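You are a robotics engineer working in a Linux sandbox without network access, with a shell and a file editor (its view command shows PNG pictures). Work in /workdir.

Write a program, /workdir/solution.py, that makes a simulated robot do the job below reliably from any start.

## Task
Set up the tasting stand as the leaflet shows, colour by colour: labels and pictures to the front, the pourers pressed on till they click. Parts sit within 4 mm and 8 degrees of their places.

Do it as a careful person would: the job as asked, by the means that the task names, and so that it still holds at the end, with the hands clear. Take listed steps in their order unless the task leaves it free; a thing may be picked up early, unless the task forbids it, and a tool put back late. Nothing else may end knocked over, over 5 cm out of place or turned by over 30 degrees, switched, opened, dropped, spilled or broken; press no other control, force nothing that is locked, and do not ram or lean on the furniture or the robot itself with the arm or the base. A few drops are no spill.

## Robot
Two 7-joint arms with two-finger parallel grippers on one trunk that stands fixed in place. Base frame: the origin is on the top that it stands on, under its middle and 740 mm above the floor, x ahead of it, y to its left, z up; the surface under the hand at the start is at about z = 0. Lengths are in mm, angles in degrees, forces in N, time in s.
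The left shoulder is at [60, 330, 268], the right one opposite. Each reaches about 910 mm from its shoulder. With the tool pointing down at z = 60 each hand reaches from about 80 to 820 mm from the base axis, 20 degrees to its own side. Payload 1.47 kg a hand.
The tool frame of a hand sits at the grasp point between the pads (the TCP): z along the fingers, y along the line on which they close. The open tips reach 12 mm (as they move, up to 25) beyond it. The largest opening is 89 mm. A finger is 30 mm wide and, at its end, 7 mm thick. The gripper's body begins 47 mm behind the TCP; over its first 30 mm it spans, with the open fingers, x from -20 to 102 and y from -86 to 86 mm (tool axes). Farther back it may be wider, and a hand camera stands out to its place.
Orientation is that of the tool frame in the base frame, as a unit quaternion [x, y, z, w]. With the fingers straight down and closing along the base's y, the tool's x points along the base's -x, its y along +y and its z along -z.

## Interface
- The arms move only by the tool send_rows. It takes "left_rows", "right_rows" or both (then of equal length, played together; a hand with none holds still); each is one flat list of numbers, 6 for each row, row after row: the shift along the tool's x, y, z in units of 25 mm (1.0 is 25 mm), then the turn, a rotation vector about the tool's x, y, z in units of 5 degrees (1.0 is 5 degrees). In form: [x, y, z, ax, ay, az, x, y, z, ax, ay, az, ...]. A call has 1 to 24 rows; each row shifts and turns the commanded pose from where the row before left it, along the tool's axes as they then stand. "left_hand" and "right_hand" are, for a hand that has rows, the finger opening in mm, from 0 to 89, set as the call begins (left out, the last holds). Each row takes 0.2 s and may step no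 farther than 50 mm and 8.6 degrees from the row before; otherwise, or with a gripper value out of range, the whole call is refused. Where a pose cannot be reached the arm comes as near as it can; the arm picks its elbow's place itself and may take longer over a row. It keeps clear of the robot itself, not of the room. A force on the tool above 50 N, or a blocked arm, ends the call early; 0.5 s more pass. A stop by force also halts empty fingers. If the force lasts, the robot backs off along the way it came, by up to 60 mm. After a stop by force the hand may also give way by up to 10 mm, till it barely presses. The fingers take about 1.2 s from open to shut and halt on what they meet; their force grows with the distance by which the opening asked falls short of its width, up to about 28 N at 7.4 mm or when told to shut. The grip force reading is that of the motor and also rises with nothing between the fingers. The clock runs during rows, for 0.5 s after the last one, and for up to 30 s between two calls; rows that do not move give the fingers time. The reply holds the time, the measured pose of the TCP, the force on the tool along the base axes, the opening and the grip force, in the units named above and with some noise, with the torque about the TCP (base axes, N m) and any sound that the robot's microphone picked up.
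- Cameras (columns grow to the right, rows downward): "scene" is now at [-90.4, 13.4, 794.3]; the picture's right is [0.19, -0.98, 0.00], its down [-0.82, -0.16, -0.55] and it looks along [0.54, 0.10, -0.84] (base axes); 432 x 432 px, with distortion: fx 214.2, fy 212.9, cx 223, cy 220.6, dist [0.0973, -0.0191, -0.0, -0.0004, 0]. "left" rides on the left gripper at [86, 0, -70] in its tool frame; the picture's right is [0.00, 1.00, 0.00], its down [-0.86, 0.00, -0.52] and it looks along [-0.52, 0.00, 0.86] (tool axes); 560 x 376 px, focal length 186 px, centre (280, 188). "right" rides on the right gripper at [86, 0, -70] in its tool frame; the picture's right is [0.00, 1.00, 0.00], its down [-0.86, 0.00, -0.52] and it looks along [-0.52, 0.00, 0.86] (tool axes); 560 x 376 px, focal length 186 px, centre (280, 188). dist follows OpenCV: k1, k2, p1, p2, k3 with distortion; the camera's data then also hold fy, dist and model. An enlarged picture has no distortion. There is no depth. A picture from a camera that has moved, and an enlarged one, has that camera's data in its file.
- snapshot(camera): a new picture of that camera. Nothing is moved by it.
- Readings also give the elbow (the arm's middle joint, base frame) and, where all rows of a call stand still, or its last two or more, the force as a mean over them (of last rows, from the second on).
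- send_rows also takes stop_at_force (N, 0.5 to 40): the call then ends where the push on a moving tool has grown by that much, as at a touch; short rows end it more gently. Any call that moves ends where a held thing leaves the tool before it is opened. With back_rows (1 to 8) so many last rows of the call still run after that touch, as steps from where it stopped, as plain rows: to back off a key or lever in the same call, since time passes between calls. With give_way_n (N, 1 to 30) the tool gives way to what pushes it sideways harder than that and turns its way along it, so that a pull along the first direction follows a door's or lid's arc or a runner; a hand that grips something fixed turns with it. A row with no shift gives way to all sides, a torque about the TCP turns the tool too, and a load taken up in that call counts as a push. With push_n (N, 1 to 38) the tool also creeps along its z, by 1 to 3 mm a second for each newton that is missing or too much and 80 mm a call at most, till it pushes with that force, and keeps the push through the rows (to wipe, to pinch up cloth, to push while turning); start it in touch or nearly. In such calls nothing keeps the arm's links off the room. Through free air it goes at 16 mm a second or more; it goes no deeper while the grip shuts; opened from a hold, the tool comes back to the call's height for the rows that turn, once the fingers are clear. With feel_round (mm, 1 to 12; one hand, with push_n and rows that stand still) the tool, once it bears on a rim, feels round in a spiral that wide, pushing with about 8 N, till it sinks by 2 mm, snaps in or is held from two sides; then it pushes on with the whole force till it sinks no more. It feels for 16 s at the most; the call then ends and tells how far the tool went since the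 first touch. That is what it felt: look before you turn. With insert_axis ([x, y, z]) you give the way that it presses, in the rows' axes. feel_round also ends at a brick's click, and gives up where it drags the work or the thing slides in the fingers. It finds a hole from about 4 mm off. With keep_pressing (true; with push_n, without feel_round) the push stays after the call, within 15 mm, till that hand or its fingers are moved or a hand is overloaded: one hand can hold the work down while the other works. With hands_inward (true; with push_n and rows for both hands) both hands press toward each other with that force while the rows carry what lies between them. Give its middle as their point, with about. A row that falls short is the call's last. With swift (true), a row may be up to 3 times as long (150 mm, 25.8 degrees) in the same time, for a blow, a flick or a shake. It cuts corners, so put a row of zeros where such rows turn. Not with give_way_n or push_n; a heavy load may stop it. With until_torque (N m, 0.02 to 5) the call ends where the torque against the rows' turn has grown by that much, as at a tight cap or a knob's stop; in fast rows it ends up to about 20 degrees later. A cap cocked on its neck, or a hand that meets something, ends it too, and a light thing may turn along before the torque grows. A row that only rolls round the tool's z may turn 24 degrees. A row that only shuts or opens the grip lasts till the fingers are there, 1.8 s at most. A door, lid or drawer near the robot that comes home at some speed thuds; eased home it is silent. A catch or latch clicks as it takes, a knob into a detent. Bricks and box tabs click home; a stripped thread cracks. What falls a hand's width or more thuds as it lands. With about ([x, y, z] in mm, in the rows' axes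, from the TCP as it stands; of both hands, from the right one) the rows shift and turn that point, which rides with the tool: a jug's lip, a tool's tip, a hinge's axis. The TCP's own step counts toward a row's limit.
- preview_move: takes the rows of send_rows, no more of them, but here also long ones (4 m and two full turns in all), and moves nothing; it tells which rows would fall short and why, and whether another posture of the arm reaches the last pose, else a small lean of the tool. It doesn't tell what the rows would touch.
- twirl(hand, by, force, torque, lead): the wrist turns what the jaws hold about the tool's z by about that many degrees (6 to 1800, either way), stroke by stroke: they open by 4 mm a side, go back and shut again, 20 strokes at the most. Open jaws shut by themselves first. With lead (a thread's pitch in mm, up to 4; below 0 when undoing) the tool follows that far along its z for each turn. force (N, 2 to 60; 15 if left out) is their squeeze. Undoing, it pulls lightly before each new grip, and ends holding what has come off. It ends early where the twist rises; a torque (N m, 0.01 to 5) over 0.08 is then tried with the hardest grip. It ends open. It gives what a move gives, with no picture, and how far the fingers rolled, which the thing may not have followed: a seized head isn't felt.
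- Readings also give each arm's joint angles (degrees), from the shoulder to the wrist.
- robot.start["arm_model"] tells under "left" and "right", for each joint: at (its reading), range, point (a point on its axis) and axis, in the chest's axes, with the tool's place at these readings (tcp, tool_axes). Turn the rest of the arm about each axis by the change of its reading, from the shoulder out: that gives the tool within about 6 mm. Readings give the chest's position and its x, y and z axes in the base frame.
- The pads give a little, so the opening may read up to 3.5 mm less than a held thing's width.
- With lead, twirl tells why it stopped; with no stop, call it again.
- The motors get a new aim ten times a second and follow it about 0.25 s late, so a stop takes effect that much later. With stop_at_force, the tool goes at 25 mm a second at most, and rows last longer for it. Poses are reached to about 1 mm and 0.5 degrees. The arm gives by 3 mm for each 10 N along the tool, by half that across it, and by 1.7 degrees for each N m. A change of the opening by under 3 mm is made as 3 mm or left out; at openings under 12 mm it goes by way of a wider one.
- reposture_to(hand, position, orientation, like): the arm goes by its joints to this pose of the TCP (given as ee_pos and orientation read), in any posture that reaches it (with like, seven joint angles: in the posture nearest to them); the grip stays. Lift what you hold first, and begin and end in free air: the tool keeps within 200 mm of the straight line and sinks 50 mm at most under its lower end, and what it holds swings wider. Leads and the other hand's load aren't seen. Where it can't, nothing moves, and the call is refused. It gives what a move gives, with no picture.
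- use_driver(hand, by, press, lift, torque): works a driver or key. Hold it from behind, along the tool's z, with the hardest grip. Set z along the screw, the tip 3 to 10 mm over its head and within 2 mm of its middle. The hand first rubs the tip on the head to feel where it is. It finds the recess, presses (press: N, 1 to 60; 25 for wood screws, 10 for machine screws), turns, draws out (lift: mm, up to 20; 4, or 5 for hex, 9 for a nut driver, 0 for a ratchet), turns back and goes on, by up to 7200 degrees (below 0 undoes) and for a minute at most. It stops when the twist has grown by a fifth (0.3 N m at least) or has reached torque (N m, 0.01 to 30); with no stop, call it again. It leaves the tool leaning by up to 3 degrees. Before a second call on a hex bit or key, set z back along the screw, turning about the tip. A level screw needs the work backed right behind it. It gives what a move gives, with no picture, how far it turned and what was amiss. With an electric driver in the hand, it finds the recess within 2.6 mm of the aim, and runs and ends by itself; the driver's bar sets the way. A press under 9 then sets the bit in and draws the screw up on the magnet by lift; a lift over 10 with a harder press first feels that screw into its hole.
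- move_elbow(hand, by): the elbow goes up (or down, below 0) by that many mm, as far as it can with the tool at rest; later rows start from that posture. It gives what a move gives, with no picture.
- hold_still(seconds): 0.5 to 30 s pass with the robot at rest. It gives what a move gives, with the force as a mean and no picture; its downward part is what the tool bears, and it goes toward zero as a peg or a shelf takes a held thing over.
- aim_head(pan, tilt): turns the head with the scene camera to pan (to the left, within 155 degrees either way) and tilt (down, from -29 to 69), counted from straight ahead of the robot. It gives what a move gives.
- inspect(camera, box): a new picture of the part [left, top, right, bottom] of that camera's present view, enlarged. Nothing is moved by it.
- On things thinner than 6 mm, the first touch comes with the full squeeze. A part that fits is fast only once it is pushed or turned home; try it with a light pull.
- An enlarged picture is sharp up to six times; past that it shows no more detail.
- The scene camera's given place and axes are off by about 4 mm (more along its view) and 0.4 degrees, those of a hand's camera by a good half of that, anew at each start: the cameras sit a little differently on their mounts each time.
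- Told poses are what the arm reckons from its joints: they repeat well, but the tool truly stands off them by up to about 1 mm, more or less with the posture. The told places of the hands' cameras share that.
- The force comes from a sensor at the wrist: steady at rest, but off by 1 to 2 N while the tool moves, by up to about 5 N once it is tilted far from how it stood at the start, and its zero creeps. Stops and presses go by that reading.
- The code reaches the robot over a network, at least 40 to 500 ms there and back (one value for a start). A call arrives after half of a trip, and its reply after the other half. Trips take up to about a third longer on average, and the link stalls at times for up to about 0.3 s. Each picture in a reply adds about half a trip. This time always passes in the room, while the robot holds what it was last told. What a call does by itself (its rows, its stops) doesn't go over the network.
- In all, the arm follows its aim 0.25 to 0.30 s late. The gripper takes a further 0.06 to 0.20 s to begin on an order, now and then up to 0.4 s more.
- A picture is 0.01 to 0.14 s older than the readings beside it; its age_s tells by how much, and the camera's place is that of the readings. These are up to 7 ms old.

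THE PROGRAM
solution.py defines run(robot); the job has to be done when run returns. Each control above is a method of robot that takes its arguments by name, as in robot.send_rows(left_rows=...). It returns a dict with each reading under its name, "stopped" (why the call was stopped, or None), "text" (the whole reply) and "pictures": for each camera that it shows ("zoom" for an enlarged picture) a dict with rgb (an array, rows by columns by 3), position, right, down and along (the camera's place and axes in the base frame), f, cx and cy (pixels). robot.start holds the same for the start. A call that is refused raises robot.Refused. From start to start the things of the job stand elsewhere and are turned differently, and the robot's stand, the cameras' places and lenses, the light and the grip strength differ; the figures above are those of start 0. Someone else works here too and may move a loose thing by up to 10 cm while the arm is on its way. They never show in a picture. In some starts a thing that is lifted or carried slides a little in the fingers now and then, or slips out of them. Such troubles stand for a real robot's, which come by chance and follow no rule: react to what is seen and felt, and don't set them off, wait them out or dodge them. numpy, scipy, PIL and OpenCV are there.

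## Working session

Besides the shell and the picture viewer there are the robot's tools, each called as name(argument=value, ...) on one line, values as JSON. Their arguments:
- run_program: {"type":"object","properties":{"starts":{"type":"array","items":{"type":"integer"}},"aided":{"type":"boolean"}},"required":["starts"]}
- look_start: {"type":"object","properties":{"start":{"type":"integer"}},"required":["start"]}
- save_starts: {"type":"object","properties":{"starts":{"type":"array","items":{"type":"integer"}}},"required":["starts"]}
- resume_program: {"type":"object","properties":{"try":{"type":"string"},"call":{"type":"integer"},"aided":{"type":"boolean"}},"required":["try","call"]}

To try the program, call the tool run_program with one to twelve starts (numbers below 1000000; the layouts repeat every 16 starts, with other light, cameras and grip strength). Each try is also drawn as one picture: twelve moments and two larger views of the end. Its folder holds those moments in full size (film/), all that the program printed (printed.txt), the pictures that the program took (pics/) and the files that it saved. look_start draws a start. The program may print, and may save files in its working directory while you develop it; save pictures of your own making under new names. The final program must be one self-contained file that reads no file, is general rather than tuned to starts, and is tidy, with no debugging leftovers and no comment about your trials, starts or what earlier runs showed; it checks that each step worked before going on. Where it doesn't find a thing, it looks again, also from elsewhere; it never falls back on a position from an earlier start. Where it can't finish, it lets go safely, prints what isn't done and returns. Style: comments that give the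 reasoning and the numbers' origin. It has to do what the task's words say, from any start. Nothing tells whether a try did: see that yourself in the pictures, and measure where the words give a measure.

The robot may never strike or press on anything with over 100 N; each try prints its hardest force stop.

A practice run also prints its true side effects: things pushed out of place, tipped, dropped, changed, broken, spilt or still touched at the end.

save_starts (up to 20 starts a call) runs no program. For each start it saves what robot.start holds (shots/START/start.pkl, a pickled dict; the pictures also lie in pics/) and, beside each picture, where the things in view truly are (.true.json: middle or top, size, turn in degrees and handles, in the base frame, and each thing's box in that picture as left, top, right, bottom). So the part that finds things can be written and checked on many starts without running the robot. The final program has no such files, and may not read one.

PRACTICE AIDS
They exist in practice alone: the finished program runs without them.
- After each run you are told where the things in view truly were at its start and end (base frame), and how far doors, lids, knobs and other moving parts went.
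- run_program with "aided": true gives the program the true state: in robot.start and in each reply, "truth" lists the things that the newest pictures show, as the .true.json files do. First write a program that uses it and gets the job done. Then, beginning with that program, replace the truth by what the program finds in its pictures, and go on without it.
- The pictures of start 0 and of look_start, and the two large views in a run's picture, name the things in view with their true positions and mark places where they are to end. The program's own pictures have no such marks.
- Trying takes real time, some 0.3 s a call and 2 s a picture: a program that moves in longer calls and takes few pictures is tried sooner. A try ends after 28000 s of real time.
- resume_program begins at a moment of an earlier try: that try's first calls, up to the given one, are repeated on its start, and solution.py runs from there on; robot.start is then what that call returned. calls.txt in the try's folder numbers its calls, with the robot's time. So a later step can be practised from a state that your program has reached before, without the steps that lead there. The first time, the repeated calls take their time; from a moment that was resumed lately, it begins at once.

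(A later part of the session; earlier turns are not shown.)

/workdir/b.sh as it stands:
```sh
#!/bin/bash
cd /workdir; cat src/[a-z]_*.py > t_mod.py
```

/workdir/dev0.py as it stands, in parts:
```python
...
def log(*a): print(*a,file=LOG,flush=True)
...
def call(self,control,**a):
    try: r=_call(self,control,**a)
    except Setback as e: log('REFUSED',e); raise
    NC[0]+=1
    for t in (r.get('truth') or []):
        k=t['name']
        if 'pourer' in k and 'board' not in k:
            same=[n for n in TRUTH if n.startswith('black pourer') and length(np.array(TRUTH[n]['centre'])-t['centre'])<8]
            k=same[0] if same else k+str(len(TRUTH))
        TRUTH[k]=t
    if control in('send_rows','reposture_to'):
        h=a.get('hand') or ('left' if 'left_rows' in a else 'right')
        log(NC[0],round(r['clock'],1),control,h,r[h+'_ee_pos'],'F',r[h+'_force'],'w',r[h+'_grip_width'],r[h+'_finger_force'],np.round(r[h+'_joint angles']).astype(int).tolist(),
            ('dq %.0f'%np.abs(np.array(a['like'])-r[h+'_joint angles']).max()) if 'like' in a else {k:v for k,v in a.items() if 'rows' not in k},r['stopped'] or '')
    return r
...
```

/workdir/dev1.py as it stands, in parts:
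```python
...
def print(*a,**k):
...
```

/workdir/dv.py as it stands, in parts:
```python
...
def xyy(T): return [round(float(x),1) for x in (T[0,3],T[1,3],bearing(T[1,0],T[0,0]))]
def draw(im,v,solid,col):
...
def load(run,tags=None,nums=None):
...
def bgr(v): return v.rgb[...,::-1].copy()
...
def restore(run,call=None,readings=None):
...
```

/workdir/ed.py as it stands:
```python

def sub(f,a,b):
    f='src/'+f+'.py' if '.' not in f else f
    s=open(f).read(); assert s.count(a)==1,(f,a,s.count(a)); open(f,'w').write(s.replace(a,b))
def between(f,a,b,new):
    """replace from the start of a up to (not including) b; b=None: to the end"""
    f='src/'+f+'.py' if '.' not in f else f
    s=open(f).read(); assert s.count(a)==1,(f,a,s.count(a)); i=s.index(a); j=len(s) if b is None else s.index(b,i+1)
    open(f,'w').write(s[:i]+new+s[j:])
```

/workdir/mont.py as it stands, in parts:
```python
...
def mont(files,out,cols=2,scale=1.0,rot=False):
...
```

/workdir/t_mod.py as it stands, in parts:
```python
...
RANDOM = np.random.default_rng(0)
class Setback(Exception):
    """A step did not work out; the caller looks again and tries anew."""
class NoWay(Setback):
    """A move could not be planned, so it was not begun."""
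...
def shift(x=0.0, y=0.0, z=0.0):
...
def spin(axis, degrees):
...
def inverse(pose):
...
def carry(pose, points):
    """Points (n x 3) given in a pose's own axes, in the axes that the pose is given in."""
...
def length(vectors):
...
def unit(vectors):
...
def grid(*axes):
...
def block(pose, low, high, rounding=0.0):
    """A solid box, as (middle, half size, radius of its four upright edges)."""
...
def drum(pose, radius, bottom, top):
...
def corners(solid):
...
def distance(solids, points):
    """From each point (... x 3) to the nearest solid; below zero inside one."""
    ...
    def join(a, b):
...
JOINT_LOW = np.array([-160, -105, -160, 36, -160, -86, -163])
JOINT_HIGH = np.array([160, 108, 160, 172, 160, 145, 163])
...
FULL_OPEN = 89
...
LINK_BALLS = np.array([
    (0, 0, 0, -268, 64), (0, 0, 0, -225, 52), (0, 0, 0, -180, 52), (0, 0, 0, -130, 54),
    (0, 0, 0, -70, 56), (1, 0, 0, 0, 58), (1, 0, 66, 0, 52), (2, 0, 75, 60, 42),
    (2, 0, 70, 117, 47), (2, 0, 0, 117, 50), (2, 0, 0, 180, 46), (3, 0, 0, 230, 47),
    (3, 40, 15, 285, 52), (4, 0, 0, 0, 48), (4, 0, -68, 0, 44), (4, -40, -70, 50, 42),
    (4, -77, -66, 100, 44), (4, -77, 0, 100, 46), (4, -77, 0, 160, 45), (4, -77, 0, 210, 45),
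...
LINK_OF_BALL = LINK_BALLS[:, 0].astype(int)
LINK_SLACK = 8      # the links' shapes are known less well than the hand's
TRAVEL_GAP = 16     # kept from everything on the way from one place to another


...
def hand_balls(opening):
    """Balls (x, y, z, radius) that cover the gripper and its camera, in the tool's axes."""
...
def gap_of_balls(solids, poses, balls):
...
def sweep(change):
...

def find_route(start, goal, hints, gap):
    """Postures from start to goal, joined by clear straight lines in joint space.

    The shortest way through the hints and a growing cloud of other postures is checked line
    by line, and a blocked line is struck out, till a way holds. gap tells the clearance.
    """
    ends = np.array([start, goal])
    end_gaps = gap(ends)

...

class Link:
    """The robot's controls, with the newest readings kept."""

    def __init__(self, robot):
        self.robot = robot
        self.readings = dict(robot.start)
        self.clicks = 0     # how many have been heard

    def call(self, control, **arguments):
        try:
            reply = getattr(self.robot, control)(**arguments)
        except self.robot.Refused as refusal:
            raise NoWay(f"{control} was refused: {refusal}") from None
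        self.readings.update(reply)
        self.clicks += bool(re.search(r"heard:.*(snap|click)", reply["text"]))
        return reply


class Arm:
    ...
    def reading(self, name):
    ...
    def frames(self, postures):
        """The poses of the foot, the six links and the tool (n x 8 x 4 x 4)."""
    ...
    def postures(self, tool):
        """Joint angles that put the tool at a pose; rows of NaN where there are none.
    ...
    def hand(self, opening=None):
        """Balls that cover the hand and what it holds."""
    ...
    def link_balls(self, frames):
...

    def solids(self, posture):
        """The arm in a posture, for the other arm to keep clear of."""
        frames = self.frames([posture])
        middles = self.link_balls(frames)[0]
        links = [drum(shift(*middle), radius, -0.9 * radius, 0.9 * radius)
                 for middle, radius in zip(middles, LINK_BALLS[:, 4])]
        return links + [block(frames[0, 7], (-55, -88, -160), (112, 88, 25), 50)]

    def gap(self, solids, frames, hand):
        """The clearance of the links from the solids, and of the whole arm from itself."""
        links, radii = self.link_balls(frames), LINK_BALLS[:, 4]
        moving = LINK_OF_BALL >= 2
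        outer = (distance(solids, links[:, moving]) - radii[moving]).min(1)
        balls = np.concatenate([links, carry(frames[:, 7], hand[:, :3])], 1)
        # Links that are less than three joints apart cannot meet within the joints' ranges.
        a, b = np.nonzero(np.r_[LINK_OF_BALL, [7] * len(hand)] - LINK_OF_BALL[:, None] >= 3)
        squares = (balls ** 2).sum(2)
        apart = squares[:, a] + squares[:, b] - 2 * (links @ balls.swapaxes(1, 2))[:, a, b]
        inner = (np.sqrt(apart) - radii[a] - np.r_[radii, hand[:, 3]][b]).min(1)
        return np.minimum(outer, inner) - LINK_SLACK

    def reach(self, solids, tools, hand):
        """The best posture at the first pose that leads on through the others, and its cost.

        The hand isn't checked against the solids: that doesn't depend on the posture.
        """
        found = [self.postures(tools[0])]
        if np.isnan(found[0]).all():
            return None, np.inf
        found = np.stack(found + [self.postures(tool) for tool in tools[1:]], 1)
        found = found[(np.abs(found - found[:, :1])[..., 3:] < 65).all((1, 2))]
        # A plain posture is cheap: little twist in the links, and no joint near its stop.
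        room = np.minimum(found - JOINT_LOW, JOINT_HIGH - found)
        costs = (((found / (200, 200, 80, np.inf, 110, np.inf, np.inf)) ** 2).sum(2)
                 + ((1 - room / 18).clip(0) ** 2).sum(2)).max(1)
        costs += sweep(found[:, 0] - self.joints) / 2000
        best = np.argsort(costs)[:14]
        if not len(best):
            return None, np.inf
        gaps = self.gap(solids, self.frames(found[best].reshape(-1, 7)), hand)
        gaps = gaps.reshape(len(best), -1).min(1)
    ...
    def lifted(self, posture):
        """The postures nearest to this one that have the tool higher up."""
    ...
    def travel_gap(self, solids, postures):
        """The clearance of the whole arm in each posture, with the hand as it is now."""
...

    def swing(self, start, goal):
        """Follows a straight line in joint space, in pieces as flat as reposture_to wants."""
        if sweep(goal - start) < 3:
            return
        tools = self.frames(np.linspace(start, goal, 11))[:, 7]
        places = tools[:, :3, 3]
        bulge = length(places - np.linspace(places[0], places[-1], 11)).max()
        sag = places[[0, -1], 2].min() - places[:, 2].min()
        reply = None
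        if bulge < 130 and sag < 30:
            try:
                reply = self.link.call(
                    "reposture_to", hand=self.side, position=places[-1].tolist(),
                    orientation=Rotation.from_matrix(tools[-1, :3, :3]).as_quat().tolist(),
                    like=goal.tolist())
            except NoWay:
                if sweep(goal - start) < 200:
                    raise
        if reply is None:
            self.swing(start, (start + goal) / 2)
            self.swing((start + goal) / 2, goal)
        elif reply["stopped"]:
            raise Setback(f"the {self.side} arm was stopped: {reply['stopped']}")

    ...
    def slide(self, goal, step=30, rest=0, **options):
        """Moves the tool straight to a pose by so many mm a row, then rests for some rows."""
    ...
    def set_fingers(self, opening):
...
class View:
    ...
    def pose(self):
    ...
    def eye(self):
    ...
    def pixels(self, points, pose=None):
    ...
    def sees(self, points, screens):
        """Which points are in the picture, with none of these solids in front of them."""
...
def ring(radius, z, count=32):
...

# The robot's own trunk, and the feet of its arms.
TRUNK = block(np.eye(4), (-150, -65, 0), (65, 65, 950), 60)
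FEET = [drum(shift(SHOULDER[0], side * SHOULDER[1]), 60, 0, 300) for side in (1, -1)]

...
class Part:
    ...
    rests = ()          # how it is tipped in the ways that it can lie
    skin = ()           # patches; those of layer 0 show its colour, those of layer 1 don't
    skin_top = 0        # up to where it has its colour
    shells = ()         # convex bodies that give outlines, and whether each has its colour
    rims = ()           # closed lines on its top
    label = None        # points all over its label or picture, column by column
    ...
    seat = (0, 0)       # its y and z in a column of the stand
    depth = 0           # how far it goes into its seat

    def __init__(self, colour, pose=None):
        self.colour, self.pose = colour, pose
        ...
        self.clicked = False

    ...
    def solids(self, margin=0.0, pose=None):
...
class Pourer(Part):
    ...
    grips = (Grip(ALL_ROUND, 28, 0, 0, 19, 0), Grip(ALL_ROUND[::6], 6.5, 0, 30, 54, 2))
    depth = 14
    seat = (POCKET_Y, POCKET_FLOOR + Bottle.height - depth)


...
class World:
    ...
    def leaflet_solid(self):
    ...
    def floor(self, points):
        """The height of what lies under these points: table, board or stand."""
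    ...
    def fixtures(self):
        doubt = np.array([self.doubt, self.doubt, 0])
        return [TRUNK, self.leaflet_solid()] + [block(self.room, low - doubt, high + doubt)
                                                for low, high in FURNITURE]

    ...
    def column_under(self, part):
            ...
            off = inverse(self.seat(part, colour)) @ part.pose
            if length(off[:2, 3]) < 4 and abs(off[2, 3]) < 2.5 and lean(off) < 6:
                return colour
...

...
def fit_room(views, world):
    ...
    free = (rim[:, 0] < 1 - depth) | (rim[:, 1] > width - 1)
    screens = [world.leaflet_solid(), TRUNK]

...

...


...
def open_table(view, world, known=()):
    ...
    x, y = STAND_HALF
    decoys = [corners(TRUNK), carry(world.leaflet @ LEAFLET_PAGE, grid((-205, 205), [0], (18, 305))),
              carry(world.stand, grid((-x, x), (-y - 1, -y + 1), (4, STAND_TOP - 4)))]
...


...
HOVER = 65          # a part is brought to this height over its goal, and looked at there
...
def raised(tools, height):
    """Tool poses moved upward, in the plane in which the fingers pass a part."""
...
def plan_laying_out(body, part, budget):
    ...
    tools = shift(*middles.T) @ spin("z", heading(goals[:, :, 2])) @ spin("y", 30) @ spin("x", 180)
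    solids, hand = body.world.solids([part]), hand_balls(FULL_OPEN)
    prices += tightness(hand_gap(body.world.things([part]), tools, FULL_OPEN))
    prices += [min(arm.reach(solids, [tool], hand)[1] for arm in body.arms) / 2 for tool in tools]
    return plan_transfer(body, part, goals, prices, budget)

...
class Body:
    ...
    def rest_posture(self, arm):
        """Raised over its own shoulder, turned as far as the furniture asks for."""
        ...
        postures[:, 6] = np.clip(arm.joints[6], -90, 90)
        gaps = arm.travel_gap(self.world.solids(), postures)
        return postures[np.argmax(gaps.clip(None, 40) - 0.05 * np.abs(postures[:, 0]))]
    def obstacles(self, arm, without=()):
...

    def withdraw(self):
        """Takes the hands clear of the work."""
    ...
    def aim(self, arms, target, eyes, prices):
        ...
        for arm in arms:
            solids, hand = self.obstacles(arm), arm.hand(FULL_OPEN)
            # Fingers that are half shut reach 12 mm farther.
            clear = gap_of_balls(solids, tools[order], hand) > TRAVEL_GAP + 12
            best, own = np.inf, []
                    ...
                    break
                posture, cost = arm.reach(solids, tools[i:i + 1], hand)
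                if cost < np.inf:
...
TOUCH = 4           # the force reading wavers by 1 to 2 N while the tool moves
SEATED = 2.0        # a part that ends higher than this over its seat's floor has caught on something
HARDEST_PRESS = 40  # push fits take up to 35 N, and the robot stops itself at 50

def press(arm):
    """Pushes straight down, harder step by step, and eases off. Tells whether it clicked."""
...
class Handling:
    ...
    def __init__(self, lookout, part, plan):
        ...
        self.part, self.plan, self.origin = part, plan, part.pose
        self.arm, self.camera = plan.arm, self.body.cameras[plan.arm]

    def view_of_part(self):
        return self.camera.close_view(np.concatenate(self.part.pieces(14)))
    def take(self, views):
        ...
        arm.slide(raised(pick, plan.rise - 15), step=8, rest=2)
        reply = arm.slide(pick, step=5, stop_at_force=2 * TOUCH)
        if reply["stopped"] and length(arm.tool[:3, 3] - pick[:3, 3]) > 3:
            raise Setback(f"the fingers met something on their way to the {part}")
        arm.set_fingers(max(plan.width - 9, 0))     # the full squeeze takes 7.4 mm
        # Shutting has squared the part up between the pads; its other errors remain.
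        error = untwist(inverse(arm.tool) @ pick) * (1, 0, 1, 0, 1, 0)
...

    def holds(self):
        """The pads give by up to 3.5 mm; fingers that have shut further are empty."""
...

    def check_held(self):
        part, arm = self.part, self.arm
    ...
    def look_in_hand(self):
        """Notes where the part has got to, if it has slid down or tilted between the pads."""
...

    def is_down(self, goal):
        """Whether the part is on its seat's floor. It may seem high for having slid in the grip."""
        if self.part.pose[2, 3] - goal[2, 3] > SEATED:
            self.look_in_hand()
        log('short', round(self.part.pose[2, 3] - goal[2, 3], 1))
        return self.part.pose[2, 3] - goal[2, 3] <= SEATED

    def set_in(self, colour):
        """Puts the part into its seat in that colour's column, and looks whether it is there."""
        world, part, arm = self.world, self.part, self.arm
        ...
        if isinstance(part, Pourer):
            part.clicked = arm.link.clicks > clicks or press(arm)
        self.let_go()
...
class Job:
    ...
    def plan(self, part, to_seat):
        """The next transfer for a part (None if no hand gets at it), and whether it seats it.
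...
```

```bash
cd /workdir && python lg.py 016_start8 "orange bottle call 169" | grep -v "^view\|^gone\|^stock\|^ off" | cut -c1-130 | head -20; ls runs/016_start8/views | grep state | head -20 | tr '\n' ' '
```

```text
=== advance orange bottle call 169 view 46 cpu 96
170 269.5 rp left [246.3,527.0,142.0] F [0.3,-0.6,0.4] w 44.8 0.1 [-41,-25,6,156,-16,60,5] dq 1 
172 272.9 rp left [212.4,587.1,141.9] F [-0.3,-0.2,-0.6] w 44.8 0.0 [-58,-27,-13,158,18,50,130] dq 1 
study orange bottle 0.59 (0.59,0.56)
prints [0.012 nan 0.067 0.011]
 studied err [-0.2 0.7 -0.8] tilt 89/90 yaw 11/93
 plan left cost 4.8 w 36 open 54 tilt 75 tcp [-13. 0 47.] goal [418. 590. 0.] lean 0
174 275.2 sr left [212.6,586.8,141.8] F [-0.1,0.0,-0.1] w 54.0 0.0 [-58,-27,-13,158,18,50,130] {'left_hand': 54.0} 
175 278.1 rp left [227.4,540.5,128.0] F [-0.1,-0.2,0.3] w 54.0 0.0 [-64,-23,5,156,14,59,24] dq 2 
176 279.1 rp left [227.5,540.8,83.1] F [-0.3,-0.1,-0.1] w 54.0 0.0 [-66,-16,8,159,17,49,21] dq 2 
hover 0.62 [-0.1 -1.1 0.6 -0.7 0 0 ]
179 280.9 sr left [227.5,540.4,67.9] F [-0.4,0.0,0.2] w 54.0 0.1 [-66,-13,8,160,18,46,20] {} 
180 283.1 sr left [230.8,541.2,30.6] F [-0.1,0.0,0.3] w 54.0 0.0 [-65,-4,8,160,20,37,18] {'stop_at_force': 8} 
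181 284.5 sr left [230.7,541.2,30.7] F [-0.9,-0.6,1.1] w 36.7 25.5 [-65,-4,8,160,20,37,18] {'left_hand': 27.0} 
182 286.1 sr left [227.2,540.0,83.1] F [-0.6,-0.3,-1.8] w 36.5 26.3 [-65,-16,7,159,17,49,21] {} 
BACK OUT
183 293.0 sr left [227.7,540.0,133.6] F [-0.4,-0.3,-2.0] w 36.5 24.9 [-65,-24,6,155,15,60,23] {} 
184 294.0 rp left [226.7,540.2,95.8] F [0.0,0.0,-1.2] w 36.5 25.3 [-65,-18,6,158,16,52,22] dq 1 
185 295.4 sr left [228.2,541.0,56.4] F [0.1,-0.1,-1.6] w 36.5 25.2 [-64,-11,6,160,18,42,20] {} 
inhand 0.49 0.53 [-1.6 0 0 0 0.4 0 ]
state0084.pk state0088.pk state0106.pk state0110.pk state0127.pk state0131.pk state0148.pk state0153.pk state0169.pk state0173.pk state0190.pk state0194.pk state0210.pk state0214.pk state0231.pk state0235.pk state0263.pk state0267.pk state0286.pk state0296.pk 
```

```bash
cd /workdir && cat > t.py <<'E'
from dv import *
np.set_printoptions(suppress=True,precision=0,linewidth=200)
job=restore('016_start8',173); part=[p for p in job.world.parts if str(p)=='orange bottle'][0]
pl,_=job.plan(part,True); arm=pl.arm; print(pl.cost,pl.posture,pl.goal[:3,3],xyy(job.world.room))
job.body.link.readings['left_joint angles']=pl.posture; job.body.link.readings['left_grip_width']=36.5
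arm.load,arm.hold=part,inverse(pl.grasp); place=pl.goal@pl.grasp; S=job.body.obstacles(arm)
q,c=arm.reach(S,[raised(place,HOVER),place],arm.hand()); print(q,c,place[:3,2].round(2).tolist())
print(arm.travel_gap(S,np.linspace(pl.posture,q,20)))
for h in arm.lifted(q)+arm.lifted(pl.posture): print(h,arm.travel_gap(S,[h]))
for h in arm.lifted(q): print(arm.travel_gap(S,np.linspace(h,q,10)))
print(arm.travel_gap(S,np.linspace(arm.lifted(pl.posture)[-1],arm.lifted(q)[-1],20)))
for i in range(5):
    t=time.time(); r=find_route(pl.posture,q,arm.lifted(pl.posture)+arm.lifted(q),functools.partial(arm.travel_gap,S)); print(None if r is None else len(r),time.time()-t)
fr=arm.frames([q]); Lb=arm.link_balls(fr)[0]; print([(i,round(float((distance([s],Lb)-LINK_BALLS[:,4])[7:].min()))) for i,s in enumerate(S) if (distance([s],Lb)-LINK_BALLS[:,4])[7:].min()<60], fr[0,4,:3,3], fr[0,5,:3,3])
E
python t.py
```

```text
5.108063353158553 [-65. -16.   6. 159.  17.  49.  21.] [418. 590.   0.] [841.5, -424.1, 11.9]
[ 76.  77. -74. 150.  -4.  17. 107.] 2.223608239626073 [0.0, 0.97, -0.26]
[  23.   20.    1.  -20.  -37.  -54.  -70.  -84.  -98. -109. -116. -118. -116. -108.  -94.  -74.  -49.  -19.   17.   37.]
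[ 80.  76. -81. 152.   0.  19.  97.] [26.]
[ 83.  77. -89. 152.   4.  21.  85.] [16.]
[  85.   76. -100.  151.    4.   25.   75.] [10.]
[-66. -23.   7. 156.  15.  59.  23.] [41.]
[-66. -29.   5. 151.  14.  70.  25.] [73.]
[-63. -33.   2. 141.  12.  82.  28.] [73.]
[26. 27. 28. 30. 31. 32. 33. 34. 36. 37.]
[16. 18. 21. 23. 25. 27. 30. 32. 34. 37.]
[10. 13. 16. 19. 21. 24. 27. 30. 34. 37.]
[ 73.  52.  30.   8. -11.   1.  -8.   1. -22. -31. -42. -46. -42. -28.  -6.  10.  21.  53.  37.  10.]
None 3.643317222595215
None 3.851565361022949
None 4.429724931716919
4 3.955267906188965
None 4.221266508102417
[(3, 45)] [177.  61. 319.] [345. 344. 197.]
```

```bash
cd /workdir && git add -A src *.py *.sh >/dev/null 2>&1; git commit -qm "state before fixes" >/dev/null 2>&1; cat > /tmp/e.py <<'E'
import sys; sys.path.insert(0,'/workdir')
from ed import *
sub('b_arm','''TRAVEL_GAP = 16     # kept from everything on the way from one place to another
''','''FOOT_SLACK = 11     # the robot keeps this much farther from its arms' feet than from other links
TRAVEL_GAP = 16     # kept from everything on the way from one place to another
Obstacles = namedtuple("Obstacles", "things other_arm")     # two lists of solids
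''')
sub('b_arm','''LINK_SLACK = 8 ''','''LINK_SLACK = 8 ''')
sub('b_arm','''Obstacles = namedtuple("Obstacles", "things other_arm")     # two lists of solids
''','''LINK_RADII = LINK_BALLS[:, 4] + FOOT_SLACK * (LINK_OF_BALL == 0)
Obstacles = namedtuple("Obstacles", "things other_arm")     # two lists of solids
''')
between('b_arm','    def solids(self, posture):','    def swing(self','''    def solids(self, posture):
        """The arm in a posture, for the other arm to keep clear of."""
        frames = self.frames([posture])
        links = [drum(shift(*middle), radius, -0.9 * radius, 0.9 * radius)
                 for middle, radius in zip(self.link_balls(frames)[0], LINK_RADII)]
        return links + [block(frames[0, 7], (-55, -88, -160), (112, 88, 25), 50)]

    def gap(self, obstacles, frames, hand):
        """The clearance of the links from the things, and of links and hand from both arms."""
        links, moving = self.link_balls(frames), LINK_OF_BALL >= 2
        outer = (distance(obstacles.things, links[:, moving]) - LINK_RADII[moving]).min(1)
        balls = np.concatenate([links, carry(frames[:, 7], hand[:, :3])], 1)
        radii = np.r_[LINK_RADII, hand[:, 3]]
        other = (distance(obstacles.other_arm, balls) - radii).min(1)
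        # Links that are less than three joints apart cannot meet within the joints' ranges.
        a, b = np.nonzero(np.r_[LINK_OF_BALL, [7] * len(hand)] - LINK_OF_BALL[:, None] >= 3)
        squares = (balls ** 2).sum(2)
        apart = squares[:, a] + squares[:, b] - 2 * (links @ balls.swapaxes(1, 2))[:, a, b]
        own = (np.sqrt(apart) - radii[a] - radii[b]).min(1)
        return np.min([outer, other, own], 0) - LINK_SLACK

    def reach(self, obstacles, tools, hand):
        """The best posture at the first pose that leads on through the others, and its cost.

        The hand isn't checked against the things: that doesn't depend on the posture.
        """
        found = [self.postures(tools[0])]
        if np.isnan(found[0]).all():
            return None, np.inf
        found = np.stack(found + [self.postures(tool) for tool in tools[1:]], 1)
        found = found[(np.abs(found - found[:, :1])[..., 3:] < 65).all((1, 2))]
        # A plain posture is cheap: little twist in the links, and no joint near its stop.
        room = np.minimum(found - JOINT_LOW, JOINT_HIGH - found)
        costs = (((found / (200, 200, 80, np.inf, 110, np.inf, np.inf)) ** 2).sum(2)
                 + ((1 - room / 18).clip(0) ** 2).sum(2)).max(1)
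        costs += sweep(found[:, 0] - self.joints) / 2000
        best = np.argsort(costs)[:14]
        if not len(best):
            return None, np.inf
        gaps = self.gap(obstacles, self.frames(found[best].reshape(-1, 7)), hand)
        gaps = gaps.reshape(len(best), -1).min(1)
        costs = np.where(gaps > 8, costs[best] + 3 * (1 - gaps / 40).clip(0) ** 2, np.inf)
        return found[best[costs.argmin()], 0], costs.min()

    def ways_out(self, posture):
        """Postures near this one that have more room: higher up, farther out, less folded."""
        tool = self.frames([posture])[0, 7]
        outward = unit((tool[:3, 3] - self.shoulder) * (1, 1, 0))
        choices = [self.postures(shift(*outward * out + (0, 0, up)) @ tool)
                   for out, up in ((0, 45), (0, 100), (0, 170), (110, 110))]
        unfolded = posture - grid([0], (0, 30), [0], (35, 70), [0], [0], [0])
        return [found[np.nanargmin(sweep(found - posture))] for found in choices
                if not np.isnan(found).all()] + list(unfolded.clip(JOINT_LOW, JOINT_HIGH))

    def travel_gap(self, obstacles, postures):
        """The clearance of the whole arm in each posture, with the hand as it is now."""
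        frames, hand = self.frames(postures), self.hand()
        return np.minimum(self.gap(obstacles, frames, hand),
                          gap_of_balls(obstacles.things, frames[:, 7], hand))

    def travel(self, obstacles, posture):
        """Goes to a posture through free air."""
        hints = self.ways_out(self.joints) + self.ways_out(posture)
        route = find_route(self.joints, posture, hints, functools.partial(self.travel_gap, obstacles))
        if route is None:
            raise NoWay(f"the {self.side} arm has no clear way")
        for stop in route[1:]:
            self.swing(self.joints, stop)

''')
between('g_body','        gaps = arm.travel_gap(','    def withdraw','''        gaps = arm.travel_gap(Obstacles(self.world.solids(), [TRUNK]), postures)
        return postures[np.argmax(gaps.clip(None, 40) - 0.05 * np.abs(postures[:, 0]))]

    def obstacles(self, arm, without=()):
        other = self.other(arm)
        posture = other.joints if self.working is arm else self.rest_posture(other)
        return Obstacles(self.world.solids(without=(arm.load, *without)), other.solids(posture))

    def rest(self, arm):
        other = self.other(arm)
        arm.travel(Obstacles(self.world.solids(), other.solids(other.joints)), self.rest_posture(arm))

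''')
sub('g_body','''            solids, hand = self.obstacles(arm), arm.hand(FULL_OPEN)''','''            obstacles, hand = self.obstacles(arm), arm.hand(FULL_OPEN)''')
sub('g_body','''gap_of_balls(solids, tools[order], hand)''','''gap_of_balls(obstacles.things + FEET, tools[order], hand)''')
sub('g_body','arm.reach(solids, tools[i:i + 1], hand)','arm.reach(obstacles, tools[i:i + 1], hand)')
sub('f_plan','''    solids, hand = body.world.solids([part]), hand_balls(FULL_OPEN)
''','''    obstacles, hand = {arm: body.obstacles(arm, [part]) for arm in body.arms}, hand_balls(FULL_OPEN)
''')
sub('f_plan','''    prices += [min(arm.reach(solids, [tool], hand)[1] for arm in body.arms) / 2 for tool in tools]''','''    prices += [min(arm.reach(obstacles[arm], [tool], hand)[1] for arm in body.arms) / 2
               for tool in tools]''')
E
python /tmp/e.py; ./b.sh; cat > t.py <<'E'
from dv import *
np.set_printoptions(suppress=True,precision=0,linewidth=200)
job=restore('016_start8',173); part=[p for p in job.world.parts if str(p)=='orange bottle'][0]
t=time.time(); pl,_=job.plan(part,True); arm=pl.arm; print(pl.cost,pl.posture,pl.goal[:3,3],time.time()-t)
job.body.link.readings['left_joint angles']=pl.posture; job.body.link.readings['left_grip_width']=36.5
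arm.load,arm.hold=part,inverse(pl.grasp); place=pl.goal@pl.grasp; S=job.body.obstacles(arm)
q=np.array([ 76.,77,-74,150,-4,17,107.])
for i in range(4):
    t=time.time(); r=find_route(pl.posture,q,arm.ways_out(pl.posture)+arm.ways_out(q),functools.partial(arm.travel_gap,S)); print(None if r is None else len(r),time.time()-t)
rng=np.random.default_rng(0); res=[]
while len(res)<40:
    g=shift(rng.uniform(200,600),rng.uniform(-200,620))@spin('z',rng.uniform(0,360)); place=g@pl.grasp
    q,c=arm.reach(S,[raised(place,HOVER),place],arm.hand())
    if c>6 or arm.travel_gap(S,[q])[0]<5: continue
    t=time.time(); r=find_route(pl.posture,q,arm.ways_out(pl.posture)+arm.ways_out(q),functools.partial(arm.travel_gap,S)); res.append((None if r is None else len(r),round(time.time()-t,1)))
print(res)
E
OMP_NUM_THREADS=1 python t.py
```

```text
5.085283790176224 [-65. -16.   6. 159.  17.  49.  21.] [418. 590.   0.] 2.28912353515625
None 4.871443271636963
None 4.842037200927734
None 4.783889293670654
None 4.4571287631988525
[(4, 1.2), (4, 0.1), (4, 1.0), (3, 0.1), (4, 2.1), (3, 0.0), (2, 0.0), (3, 0.3), (None, 3.1), (4, 0.1), (4, 1.5), (4, 0.1), (2, 0.0), (3, 0.0), (3, 0.1), (4, 0.6), (4, 1.5), (4, 0.1), (4, 1.4), (4, 0.4), (4, 1.1), (3, 1.0), (4, 1.0), (4, 0.4), (4, 0.2), (4, 0.1), (2, 0.0), (4, 0.4), (4, 0.5), (2, 0.0), (4, 0.4), (4, 0.9), (3, 0.0), (3, 0.0), (4, 0.5), (2, 0.0), (4, 0.4), (4, 0.7), (4, 1.1), (4, 0.5)]
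```

```bash
cd /workdir && cat > t.py <<'E'
from dv import *
np.set_printoptions(suppress=True,precision=0,linewidth=200)
job=restore('016_start8',173); part=[p for p in job.world.parts if str(p)=='orange bottle'][0]
t=time.time(); pl,_=job.plan(part,True); arm=pl.arm
job.body.link.readings['left_joint angles']=pl.posture; job.body.link.readings['left_grip_width']=36.5
arm.load,arm.hold=part,inverse(pl.grasp); place=pl.goal@pl.grasp; S=job.body.obstacles(arm)
q=np.array([ 76.,77,-74,150,-4,17,107.])
for h in arm.ways_out(q): print(h,arm.frames([h])[0,7,:3,3],arm.travel_gap(S,np.linspace(q,h,8)))
for h in arm.ways_out(pl.posture): print(h,arm.frames([h])[0,7,:3,3],arm.travel_gap(S,np.linspace(pl.posture,h,8)))
V=load('016_start7',['look_over_table','calibrate']); ims=[]
for v in V:
    if v.sees(np.array([(0,0,50.),(-60,0,150)]),()).all():
        im=bgr(v); draw(im,v,TRUNK,(0,0,255)); 
        for z in (0,100,200,300):
            u=v.pixels(ring(40,z)+(-90,0,0)); cv2.polylines(im,[np.int32(u)],True,(0,255,0))
        ims.append(cv2.resize(im,(700,470)))
mont(ims[:4],'v/a.png',2,1)
E
OMP_NUM_THREADS=1 python t.py
```

```text
[ 79.  76. -81. 152.  -0.  19.  97.] [414. 580. 158.] [38. 37. 35. 33. 32. 30. 29. 27.]
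[ 83.  76. -89. 152.   4.  21.  86.] [414. 580. 213.] [38. 35. 32. 29. 26. 23. 20. 17.]
[  85.   76. -101.  151.    4.   26.   75.] [414. 580. 283.] [38. 34. 30. 26. 22. 19. 15. 12.]
[ 60.  75. -87. 132.   0.  20.  86.] [504. 644. 223.] [38. 46. 54. 62. 50. 32. 18.  7.]
[ 76.  77. -74. 115.  -4.  17. 107.] [683. 335. 123.] [  38.   38.   25.   -5.  -28.  -62.  -83. -100.]
[ 76.  77. -74.  80.  -4.  17. 107.] [769. -10. 205.] [  38.   25.  -28.  -83. -102.  -91.  -80.  -77.]
[ 76.  47. -74. 115.  -4.  17. 107.] [696. 284. 216.] [ 38.  41.  22. -10. -32. -57. -63. -66.]
[ 76.  47. -74.  80.  -4.  17. 107.] [761.  25. 464.] [ 38.  23. -41. -77. -63. -90. -90. -98.]
[-66. -23.   7. 156.  15.  59.  23.] [227. 540. 128.] [23. 23. 24. 26. 29. 32. 36. 41.]
[-66. -29.   5. 151.  14.  70.  25.] [227. 540. 183.] [23. 23. 28. 36. 47. 59. 70. 73.]
[-63. -33.   2. 141.  12.  82.  28.] [227. 540. 253.] [23. 24. 36. 55. 63. 64. 68. 73.]
[-82.  -8.  24. 130.  15.  69.  27.] [295. 627. 193.] [ 23.  13.  14.  23.  20.   8.  -3. -13.]
[-65. -16.   6. 124.  17.  49.  21.] [349. 726. 340.] [ 23.  17.  13.  20.   9. -18. -38. -58.]
[-65. -16.   6.  89.  17.  49.  21.] [375. 749. 678.] [  23.   13.    9.  -38.  -70. -103. -110. -107.]
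[-65. -46.   6. 124.  17.  49.  21.] [306. 635. 571.] [ 23.  32.  44.  18.  -9. -23. -22. -10.]
[-65. -46.   6.  89.  17.  49.  21.] [258. 502. 880.] [ 23.  22.  -4. -43. -51. -33.  23.  35.]
```

View /workdir/v/a.png

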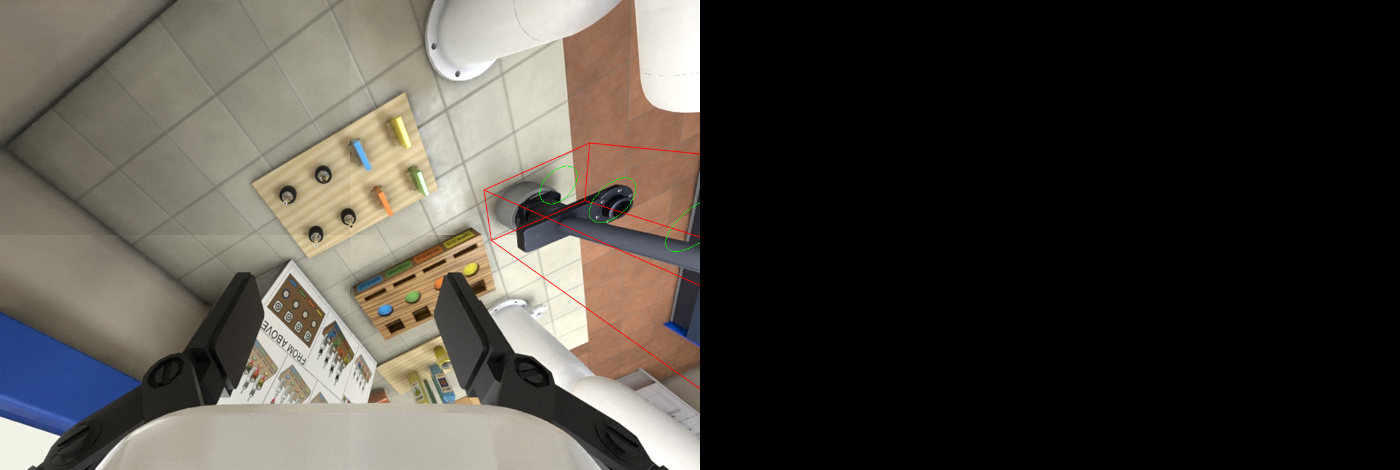

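```bash
cd /workdir && cat > /tmp/e.py <<'E'
import sys; sys.path.insert(0,'/workdir')
from ed import *
between('b_arm','def find_route(','class Link:','''class Router:
    """Finds postures from a start to a goal that clear straight lines in joint space join."""

    def __init__(self, start, goal, gap):
        self.ends, self.gap = np.array([start, goal]), gap
        self.end_gaps = gap(self.ends)

    def clear_part(self, a, b):
        """The postures along a line as far as it is clear, and whether that is all of it."""
        line = np.linspace(a, b, int(sweep(b - a) / 16) + 3)
        for first in range(0, len(line), 20):
            piece = line[first:first + 20]
            # An end may lie close to something, so the gap asked for grows with the way from it.
            asked = (self.end_gaps - 2 + 0.08 * sweep(piece[:, None] - self.ends)).min(1)
            blocked = self.gap(piece) < np.minimum(asked, TRAVEL_GAP)
            if blocked.any():
                return line[:first + blocked.argmax()], False
        return line, True

    def through(self, stops):
        """The shortest clear route by way of some of these stops, or None."""
        nodes = np.array([*self.ends, *stops])
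        costs = sweep(nodes[:, None] - nodes) + 250     # a halt takes as long as 250 mm of way
        is_clear = functools.cache(lambda a, b: self.clear_part(nodes[a], nodes[b])[1])
        while (onward := dijkstra(costs, indices=1, return_predecessors=True)[1])[0] >= 0:
            way = [0]
            while way[-1] != 1 and is_clear(*sorted((way[-1], onward[way[-1]]))):
                way.append(onward[way[-1]])
            if way[-1] == 1:
                return nodes[way]
            costs[way[-1], onward[way[-1]]] = costs[onward[way[-1]], way[-1]] = 0  # struck out
        return None

    def explore(self):
        """Stops that join the ends, found by growing a tree of clear lines from each."""
        def grow(tree, toward):
            branch = min(tree, key=lambda branch: sweep(branch[-1] - toward))
            line, whole = self.clear_part(branch[-1], toward)
            if whole or len(line) > 4:
                tree.append(branch + [toward if whole else line[len(line) * 2 // 3]])
            return whole

        trees = [[[end]] for end in self.ends]
        for number in range(600):
            one, other = trees[::1 if number % 2 else -1]
            around = one[RANDOM.integers(len(one))][-1]
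            grow(one, (around + RANDOM.normal(size=7) * 30).clip(JOINT_LOW, JOINT_HIGH))
            if grow(other, one[-1][-1]):
                return one[-1][1:] + other[-1][1:-1]
        return []


''')
between('b_arm','    def ways_out(self','    def travel_gap','''    def ways_out(self, posture):
        """The postures nearest to this one that have the tool higher up, or out in the open."""
        tool = self.frames([posture])[0, 7]
        to_open = self.shoulder * (1, 0.6, 1) + (320, 0, 100) - tool[:3, 3]
        choices = [self.postures(shift(*step) @ tool)
                   for step in (*grid([0], [0], (45, 100, 170)), to_open / 2, to_open)]
        return [found[np.nanargmin(sweep(found - posture))]
                for found in choices if not np.isnan(found).all()]

''')
between('b_arm','        hints = self.ways_out','        if route is None:\n            raise NoWay(f"the {self.side} arm has no','''        router = Router(self.joints, posture, functools.partial(self.travel_gap, obstacles))
        stops = self.ways_out(self.joints) + self.ways_out(posture)
        route = router.through(stops)
        if route is None:
            route = router.through(stops + router.explore())
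''')
sub('d_world','''# The robot's own trunk, and the feet of its arms.
TRUNK = block(np.eye(4), (-150, -65, 0), (65, 65, 950), 60)
''','''# The robot's own trunk (foot, pole and head), and the feet of its arms.
TRUNK = [block(np.eye(4), (-150, -65, 0), (60, 65, 150), 60),
         block(np.eye(4), (-130, -40, 0), (-5, 40, 950), 35),
         block(np.eye(4), (-180, -90, 680), (20, 90, 950), 60)]
''')
sub('d_world','return [TRUNK, self.leaflet_solid()] + [block(self.room, low - doubt, high + doubt)\n                                                for','return [*TRUNK, self.leaflet_solid()] + [block(self.room, low - doubt, high + doubt)\n                                                 for')
sub('e_find','[world.leaflet_solid(), TRUNK]','[world.leaflet_solid(), *TRUNK]')
sub('e_find','decoys = [corners(TRUNK), carry(','decoys = [*map(corners, TRUNK), carry(')
sub('g_body','[TRUNK]','TRUNK')
E
python /tmp/e.py; ./b.sh; grep -n TRUNK src/*; cat > t.py <<'E'
from dv import *
np.set_printoptions(suppress=True,precision=0,linewidth=200)
job=restore('016_start8',173); part=[p for p in job.world.parts if str(p)=='orange bottle'][0]
t=time.time(); pl,_=job.plan(part,True); arm=pl.arm; print(pl.cost,pl.posture,pl.goal[:3,3],time.time()-t)
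job.body.link.readings['left_joint angles']=pl.posture; job.body.link.readings['left_grip_width']=36.5
arm.load,arm.hold=part,inverse(pl.grasp); place=pl.goal@pl.grasp; S=job.body.obstacles(arm)
def rt(q):
    t=time.time(); R=Router(pl.posture,q,functools.partial(arm.travel_gap,S)); st=arm.ways_out(pl.posture)+arm.ways_out(q); r=R.through(st); k=''
    if r is None: r=R.through(st+R.explore()); k='x'
    return '%s%s/%s/%.1f'%(k,None if r is None else len(r),r is not None and int(sweep(np.diff(r,axis=0)).sum()),time.time()-t)
print([rt(np.array([ 76.,77,-74,150,-4,17,107.])) for i in range(5)])
rng=np.random.default_rng(0); res=[]
while len(res)<40:
    g=shift(rng.uniform(200,600),rng.uniform(-200,620))@spin('z',rng.uniform(0,360)); place=g@pl.grasp
    q,c=arm.reach(S,[raised(place,HOVER),place],arm.hand())
    if c>6 or arm.travel_gap(S,[q])[0]<5: continue
    res.append(rt(q))
print(*res)
E
OMP_NUM_THREADS=1 python t.py
```

```text
src/d_world.py:21:TRUNK = [block(np.eye(4), (-150, -65, 0), (60, 65, 150), 60),
src/d_world.py:230:        return [*TRUNK, self.leaflet_solid()] + [block(self.room, low - doubt, high + doubt)
src/e_find.py:27:    screens = [world.leaflet_solid(), *TRUNK]
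src/e_find.py:141:    decoys = [*map(corners, TRUNK), carry(world.leaflet @ LEAFLET_PAGE, grid((-205, 205), [0], (18, 305))),
src/g_body.py:22:        gaps = arm.travel_gap(Obstacles(self.world.solids(), TRUNK), postures)
5.085283790176224 [-65. -16.   6. 159.  17.  49.  21.] [418. 590.   0.] 2.2130556106567383
['x5/2348/1.4', 'x5/2297/0.7', 'x4/2392/0.4', 'x4/2625/0.7', 'x4/2651/1.4']
4/1582/0.1 4/1625/0.1 x3/2061/0.3 3/1732/0.0 x4/1252/0.4 3/1455/0.0 2/1342/0.0 3/1608/0.0 x4/2148/0.4 4/1616/0.0 x3/2126/0.4 4/1752/0.1 4/1653/0.0 2/1373/0.0 3/1088/0.0 3/1955/0.1 3/1430/0.0 x4/2062/0.6 4/1953/0.1 4/2206/0.2 3/1726/0.1 3/1621/0.1 4/1920/0.1 4/2081/0.1 4/1667/0.1 3/1595/0.0 4/1621/0.1 2/1290/0.0 3/1440/0.1 4/1961/0.1 2/1106/0.0 3/1342/0.0 4/1999/0.1 3/1291/0.0 3/1495/0.0 4/2823/0.2 2/1306/0.0 4/2173/0.1 3/1689/0.1 x4/1275/0.4
```

```bash
cd /workdir && cat > /tmp/e.py <<'E'
import sys; sys.path.insert(0,'/workdir')
from ed import *
sub('i_hand','''SEATED = 2.0        # a part that ends higher than this over its seat's floor has caught on something
''','''LIGHT_PINCH = 4     # squashes an empty pourer by so much, with about 1.5 N
''')
sub('i_hand','''        self.arm, self.camera = plan.arm, self.body.cameras[plan.arm]
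''','''        self.arm, self.camera = plan.arm, self.body.cameras[plan.arm]
        self.firm = True    # whether the part is held with the full squeeze
''')
between('i_hand','        if reply["stopped"] and length(arm.tool','        # Shutting has squared','''        if length(arm.tool[:3, 3] - pick[:3, 3]) > 3:
            raise Setback(f"the fingers were held up on their way to the {part}")
        self.pinch()
''')
sub('i_hand','        reply = arm.slide(pick, step=5','        arm.slide(pick, step=5')
between('i_hand','    def holds(self):','    def check_held','''    def pinch(self):
        """A pourer is hollow rubber: with no peg or neck in it, a full squeeze flattens it."""
        arm, width = self.arm, self.plan.width
        if isinstance(self.part, Pourer):
            arm.set_fingers(width - LIGHT_PINCH)
            self.firm = arm.reading("finger_force") > 5
        if self.firm:
            arm.set_fingers(max(width - 9, 0))      # the full squeeze takes 7.4 mm

    def holds(self):
        """The pads give by up to 3.5 mm, and empty fingers at rest read up to 0.3 N."""
        if not self.firm:
            return self.arm.reading("finger_force") > 0.6
        return self.arm.opening > max(self.plan.width - 5.5, 2)

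''')
between('i_hand','    def is_down(self','    def set_in(','''    def is_down(self, goal):
        """Whether the part is on its seat's floor. It may seem high for having slid in the grip."""
        part = self.part
        if part.pose[2, 3] - goal[2, 3] > part.proud:
            self.look_in_hand()
        log('short', round(part.pose[2, 3] - goal[2, 3], 1))
        return part.pose[2, 3] - goal[2, 3] <= part.proud

''')
sub('i_hand','part.clicked = arm.link.clicks > clicks or press(arm)','part.clicked = arm.link.clicks > clicks or (self.firm and press(arm))')
sub('d_world','''    depth = 0           # how far it goes into its seat
''','''    depth = 0           # how far it goes into its seat
    proud = 2.0         # if it stands higher than this in its seat, it has caught on something
''')
sub('d_world','''    depth = 14
''','''    depth, proud = 14, 3.8      # it rests up to 2 mm high before the click
''')
sub('d_world','abs(off[2, 3]) < 2.5 and','abs(off[2, 3]) < part.proud + 0.5 and')
sub('dev0.py',"log('REFUSED',e)","log('REFUSED',e,a.get('hand'),np.round(a.get('like',0)))")
E
python /tmp/e.py; python rs.py 016_start4 363 2
```

```text
(no output)
```

resume_program(try="016_start4", call=363, aided=true)

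```text
start 4: the program ran to its end; ended at 654 s after 48 calls; force stops 0; side effects: none; picture: runs/020_start4/film.png
truly, at the start (base frame, mm): tasting stand middle [318.0, 23.0, 19.0], turned -10.0 degrees; yellow sample bottle middle [351.0, 329.0, 72.0], turned -131.0 degrees; yellow liqueur cup middle [443.0, 405.0, 34.0], turned -56.0 degrees; yellow picture tile middle [252.0, -276.0, 30.0], turned -86.0 degrees; orange sample bottle middle [317.0, 391.0, 72.0], turned 143.0 degrees; orange liqueur cup middle [249.0, 269.0, 34.0], turned 93.0 degrees; orange picture tile middle [316.0, -181.0, 30.0], turned -86.0 degrees; green sample bottle middle [456.0, 195.0, 18.0], turned 107.0 degrees; green picture tile middle [246.0, -186.0, 30.0], turned -86.0 degrees; blue sample bottle middle [589.0, 346.0, 18.0], turned 1.0 degrees; blue picture tile middle [322.0, -271.0, 30.0], turned -86.0 degrees; black pourer middle [436.0, -181.0, 23.0], turned 93.0 degrees; black pourer middle [462.0, -261.0, 36.0], turned -86.0 degrees; black pourer middle [385.0, -176.0, 36.0], turned -86.0 degrees; black pourer middle [392.0, -266.0, 36.0], turned -86.0 degrees; leaflet middle [628.0, 79.0, 133.0], turned -83.0 degrees
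truly, at the end (base frame, mm): tasting stand middle [318.0, 23.0, 19.0], turned -10.0 degrees; yellow liqueur cup middle [443.0, 405.0, 34.0], turned -56.0 degrees; yellow picture tile middle [252.0, -276.0, 30.0], turned -86.0 degrees; orange sample bottle middle [295.0, 82.0, 77.0], turned -13.0 degrees; orange liqueur cup middle [249.0, 269.0, 34.0], turned 93.0 degrees; orange picture tile middle [316.0, -181.0, 30.0], turned -86.0 degrees; green sample bottle middle [363.0, 70.0, 77.0], turned -10.0 degrees; green picture tile middle [246.0, -186.0, 30.0], turned -86.0 degrees; blue sample bottle middle [431.0, 56.0, 77.0], turned -10.0 degrees; blue liqueur cup middle [236.0, 492.0, 18.0], turned -174.0 degrees; blue picture tile middle [322.0, -271.0, 30.0], turned -86.0 degrees; black pourer middle [431.0, 56.0, 153.0], turned 78.0 degrees; black pourer middle [363.0, 70.0, 153.0], turned -44.0 degrees; black pourer middle [295.0, 82.0, 153.0], turned 24.0 degrees; pourer board middle [359.0, -223.0, 10.0], turned -86.0 degrees; leaflet middle [628.0, 79.0, 133.0], turned -83.0 degrees
undone ['yellow cup', 'orange cup', 'green cup', 'blue cup', 'yellow tile', 'orange tile', 'green tile', 'blue tile']
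```

```bash
cd /workdir && python lg.py 020_start4 "pourer" | grep -v "^view\|^gone\|^stock\|^ off\| rp " | sed 's/ \[[-0-9,]*\] {/ {/' | cut -c1-150
```

```text
=== advance black pourer call 363 view 1 cpu 1
study black pourer 0.73 (0.73,0.82)
 studied err [ 0.3 0.2 -0.4] tilt 91/90 yaw -92/-177
 plan left cost 6.5 w 28 open 46 tilt 75 tcp [-19. 5. 12.] goal [432. 56. 126.] lean 0
368 589.8 sr left [426.9,-150.6,111.7] F [-0.5,-0.4,0.0] w 45.6 0.0 {'left_hand': 46.0} 
hover 0.64 [ 0.1 0 -0.3 0.2 0 0 ]
372 594.9 sr left [418.0,-198.1,75.4] F [-0.8,-0.5,0.4] w 45.6 0.0 {} 
373 597.0 sr left [426.8,-198.2,42.5] F [-0.7,-0.5,0.4] w 45.6 0.0 {'stop_at_force': 8} 
374 598.4 sr left [426.6,-197.8,42.7] F [-0.7,-0.8,1.2] w 24.3 1.2 {'left_hand': 24.0} 
375 600.0 sr left [413.8,-197.9,90.0] F [-0.9,-0.4,0.1] w 24.3 1.3 {} 
stand 0.72 [ 0.7 0.4 0 0 0 0 ]
neck 0.49 [-1.1 0.4 0 0. 0 0.3]
382 611.3 sr left [434.7,77.1,172.1] F [-0.7,-0.6,0.3] w 27.0 5.8 {} 
inhand 0.66 0.71 [ 1. -0.2 -0.9 -0.1 -0.5 0 ]
 held err [-0.1 -0.2 0 ] tilt 0/1 yaw -86/77
384 613.3 sr left [434.7,76.7,158.2] F [-0.7,-0.5,0.6] w 28.1 9.2 {} 
385 617.1 sr left [434.6,76.7,138.8] F [-0.9,-0.4,1.6] w 28.1 9.3 {'stop_at_force': 4} stopped in row 16 touch
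short 1.8
386 618.4 sr left [434.4,76.7,138.7] F [-0.6,-0.4,0.5] w 36.9 0.0 {'left_hand': 37.0} 
387 620.2 sr left [434.9,76.0,219.1] F [-0.5,-0.6,0.4] w 36.9 0.1 {} 
placed 0.77 [0.5 0.2 0.2 0 0. 0 ]
 set err [ 0.2 0.1 -1.8] tilt 0/0 yaw -86/77
=== advance black pourer call 388 view 9 cpu 3
study black pourer 0.76 (0.76,0.32)
 studied err [-0.2 0.3 -0.6] tilt 0/0 yaw -88/77
394 632.4 sr left [408.8,77.4,241.1] F [-0.8,-0.9,0.5] w 16.0 0.0 {'left_hand': 16.0} 
396 638.1 sr left [431.3,56.4,183.7] F [-0.7,-0.7,0.3] w 16.0 0.0 {'stop_at_force': 4} 
397 640.6 sr left [431.0,56.0,174.7] F [-0.7,-1.2,0.6] w 16.7 1.7 {'stop_at_force': 4} stopped in row 9 touch
398 641.4 sr left [431.2,55.9,174.6] F [-0.8,-1.0,2.4] w 16.7 1.2 {} 
399 642.2 sr left [430.9,56.2,174.5] F [-0.5,-1.5,4.5] w 16.7 1.7 {} 
400 643.0 sr left [431.9,56.0,174.4] F [-1.6,-0.8,6.9] w 16.7 1.5 {} 
401 643.9 sr left [431.4,56.0,174.3] F [-0.5,-1.1,8.5] w 16.7 1.3 {} 
402 644.7 sr left [431.5,55.8,174.1] F [-0.9,-0.6,12.2] w 16.7 0.5 {} 
403 645.5 sr left [431.5,55.1,174.0] F [-1.8,-0.8,14.9] w 16.7 1.3 {} 
404 646.3 sr left [431.3,55.8,174.0] F [-1.1,-1.2,15.9] w 16.7 1.3 {} 
405 647.1 sr left [431.3,55.9,173.0] F [-1.2,-0.3,16.9] w 16.7 1.2 {} 
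 >> heard: snap Fz 16.9
406 647.9 sr left [430.1,56.3,173.4] F [0.4,-1.3,8.9] w 16.7 1.2 {} 
407 649.5 sr left [428.4,57.3,235.9] F [-0.9,-0.8,0.1] w 16.0 0.0 {} 
inspect yellow bottle 0.59 0.069 0.31
inspect orange bottle 0.59 0.066 0.39
inspect black pourer 0.63 False 0.92
inspect black pourer 0.69 False 0.98
inspect green bottle 0.69 0.062 0.25
inspect blue bottle 0.61 0.075 0.33
inspect black pourer 0.9 False 1.0
inspect black pourer 0.84 False 0.93
PRINT undone ['yellow cup','orange cup','green cup','blue cup','yellow tile','orange tile','green tile','blue tile']
```

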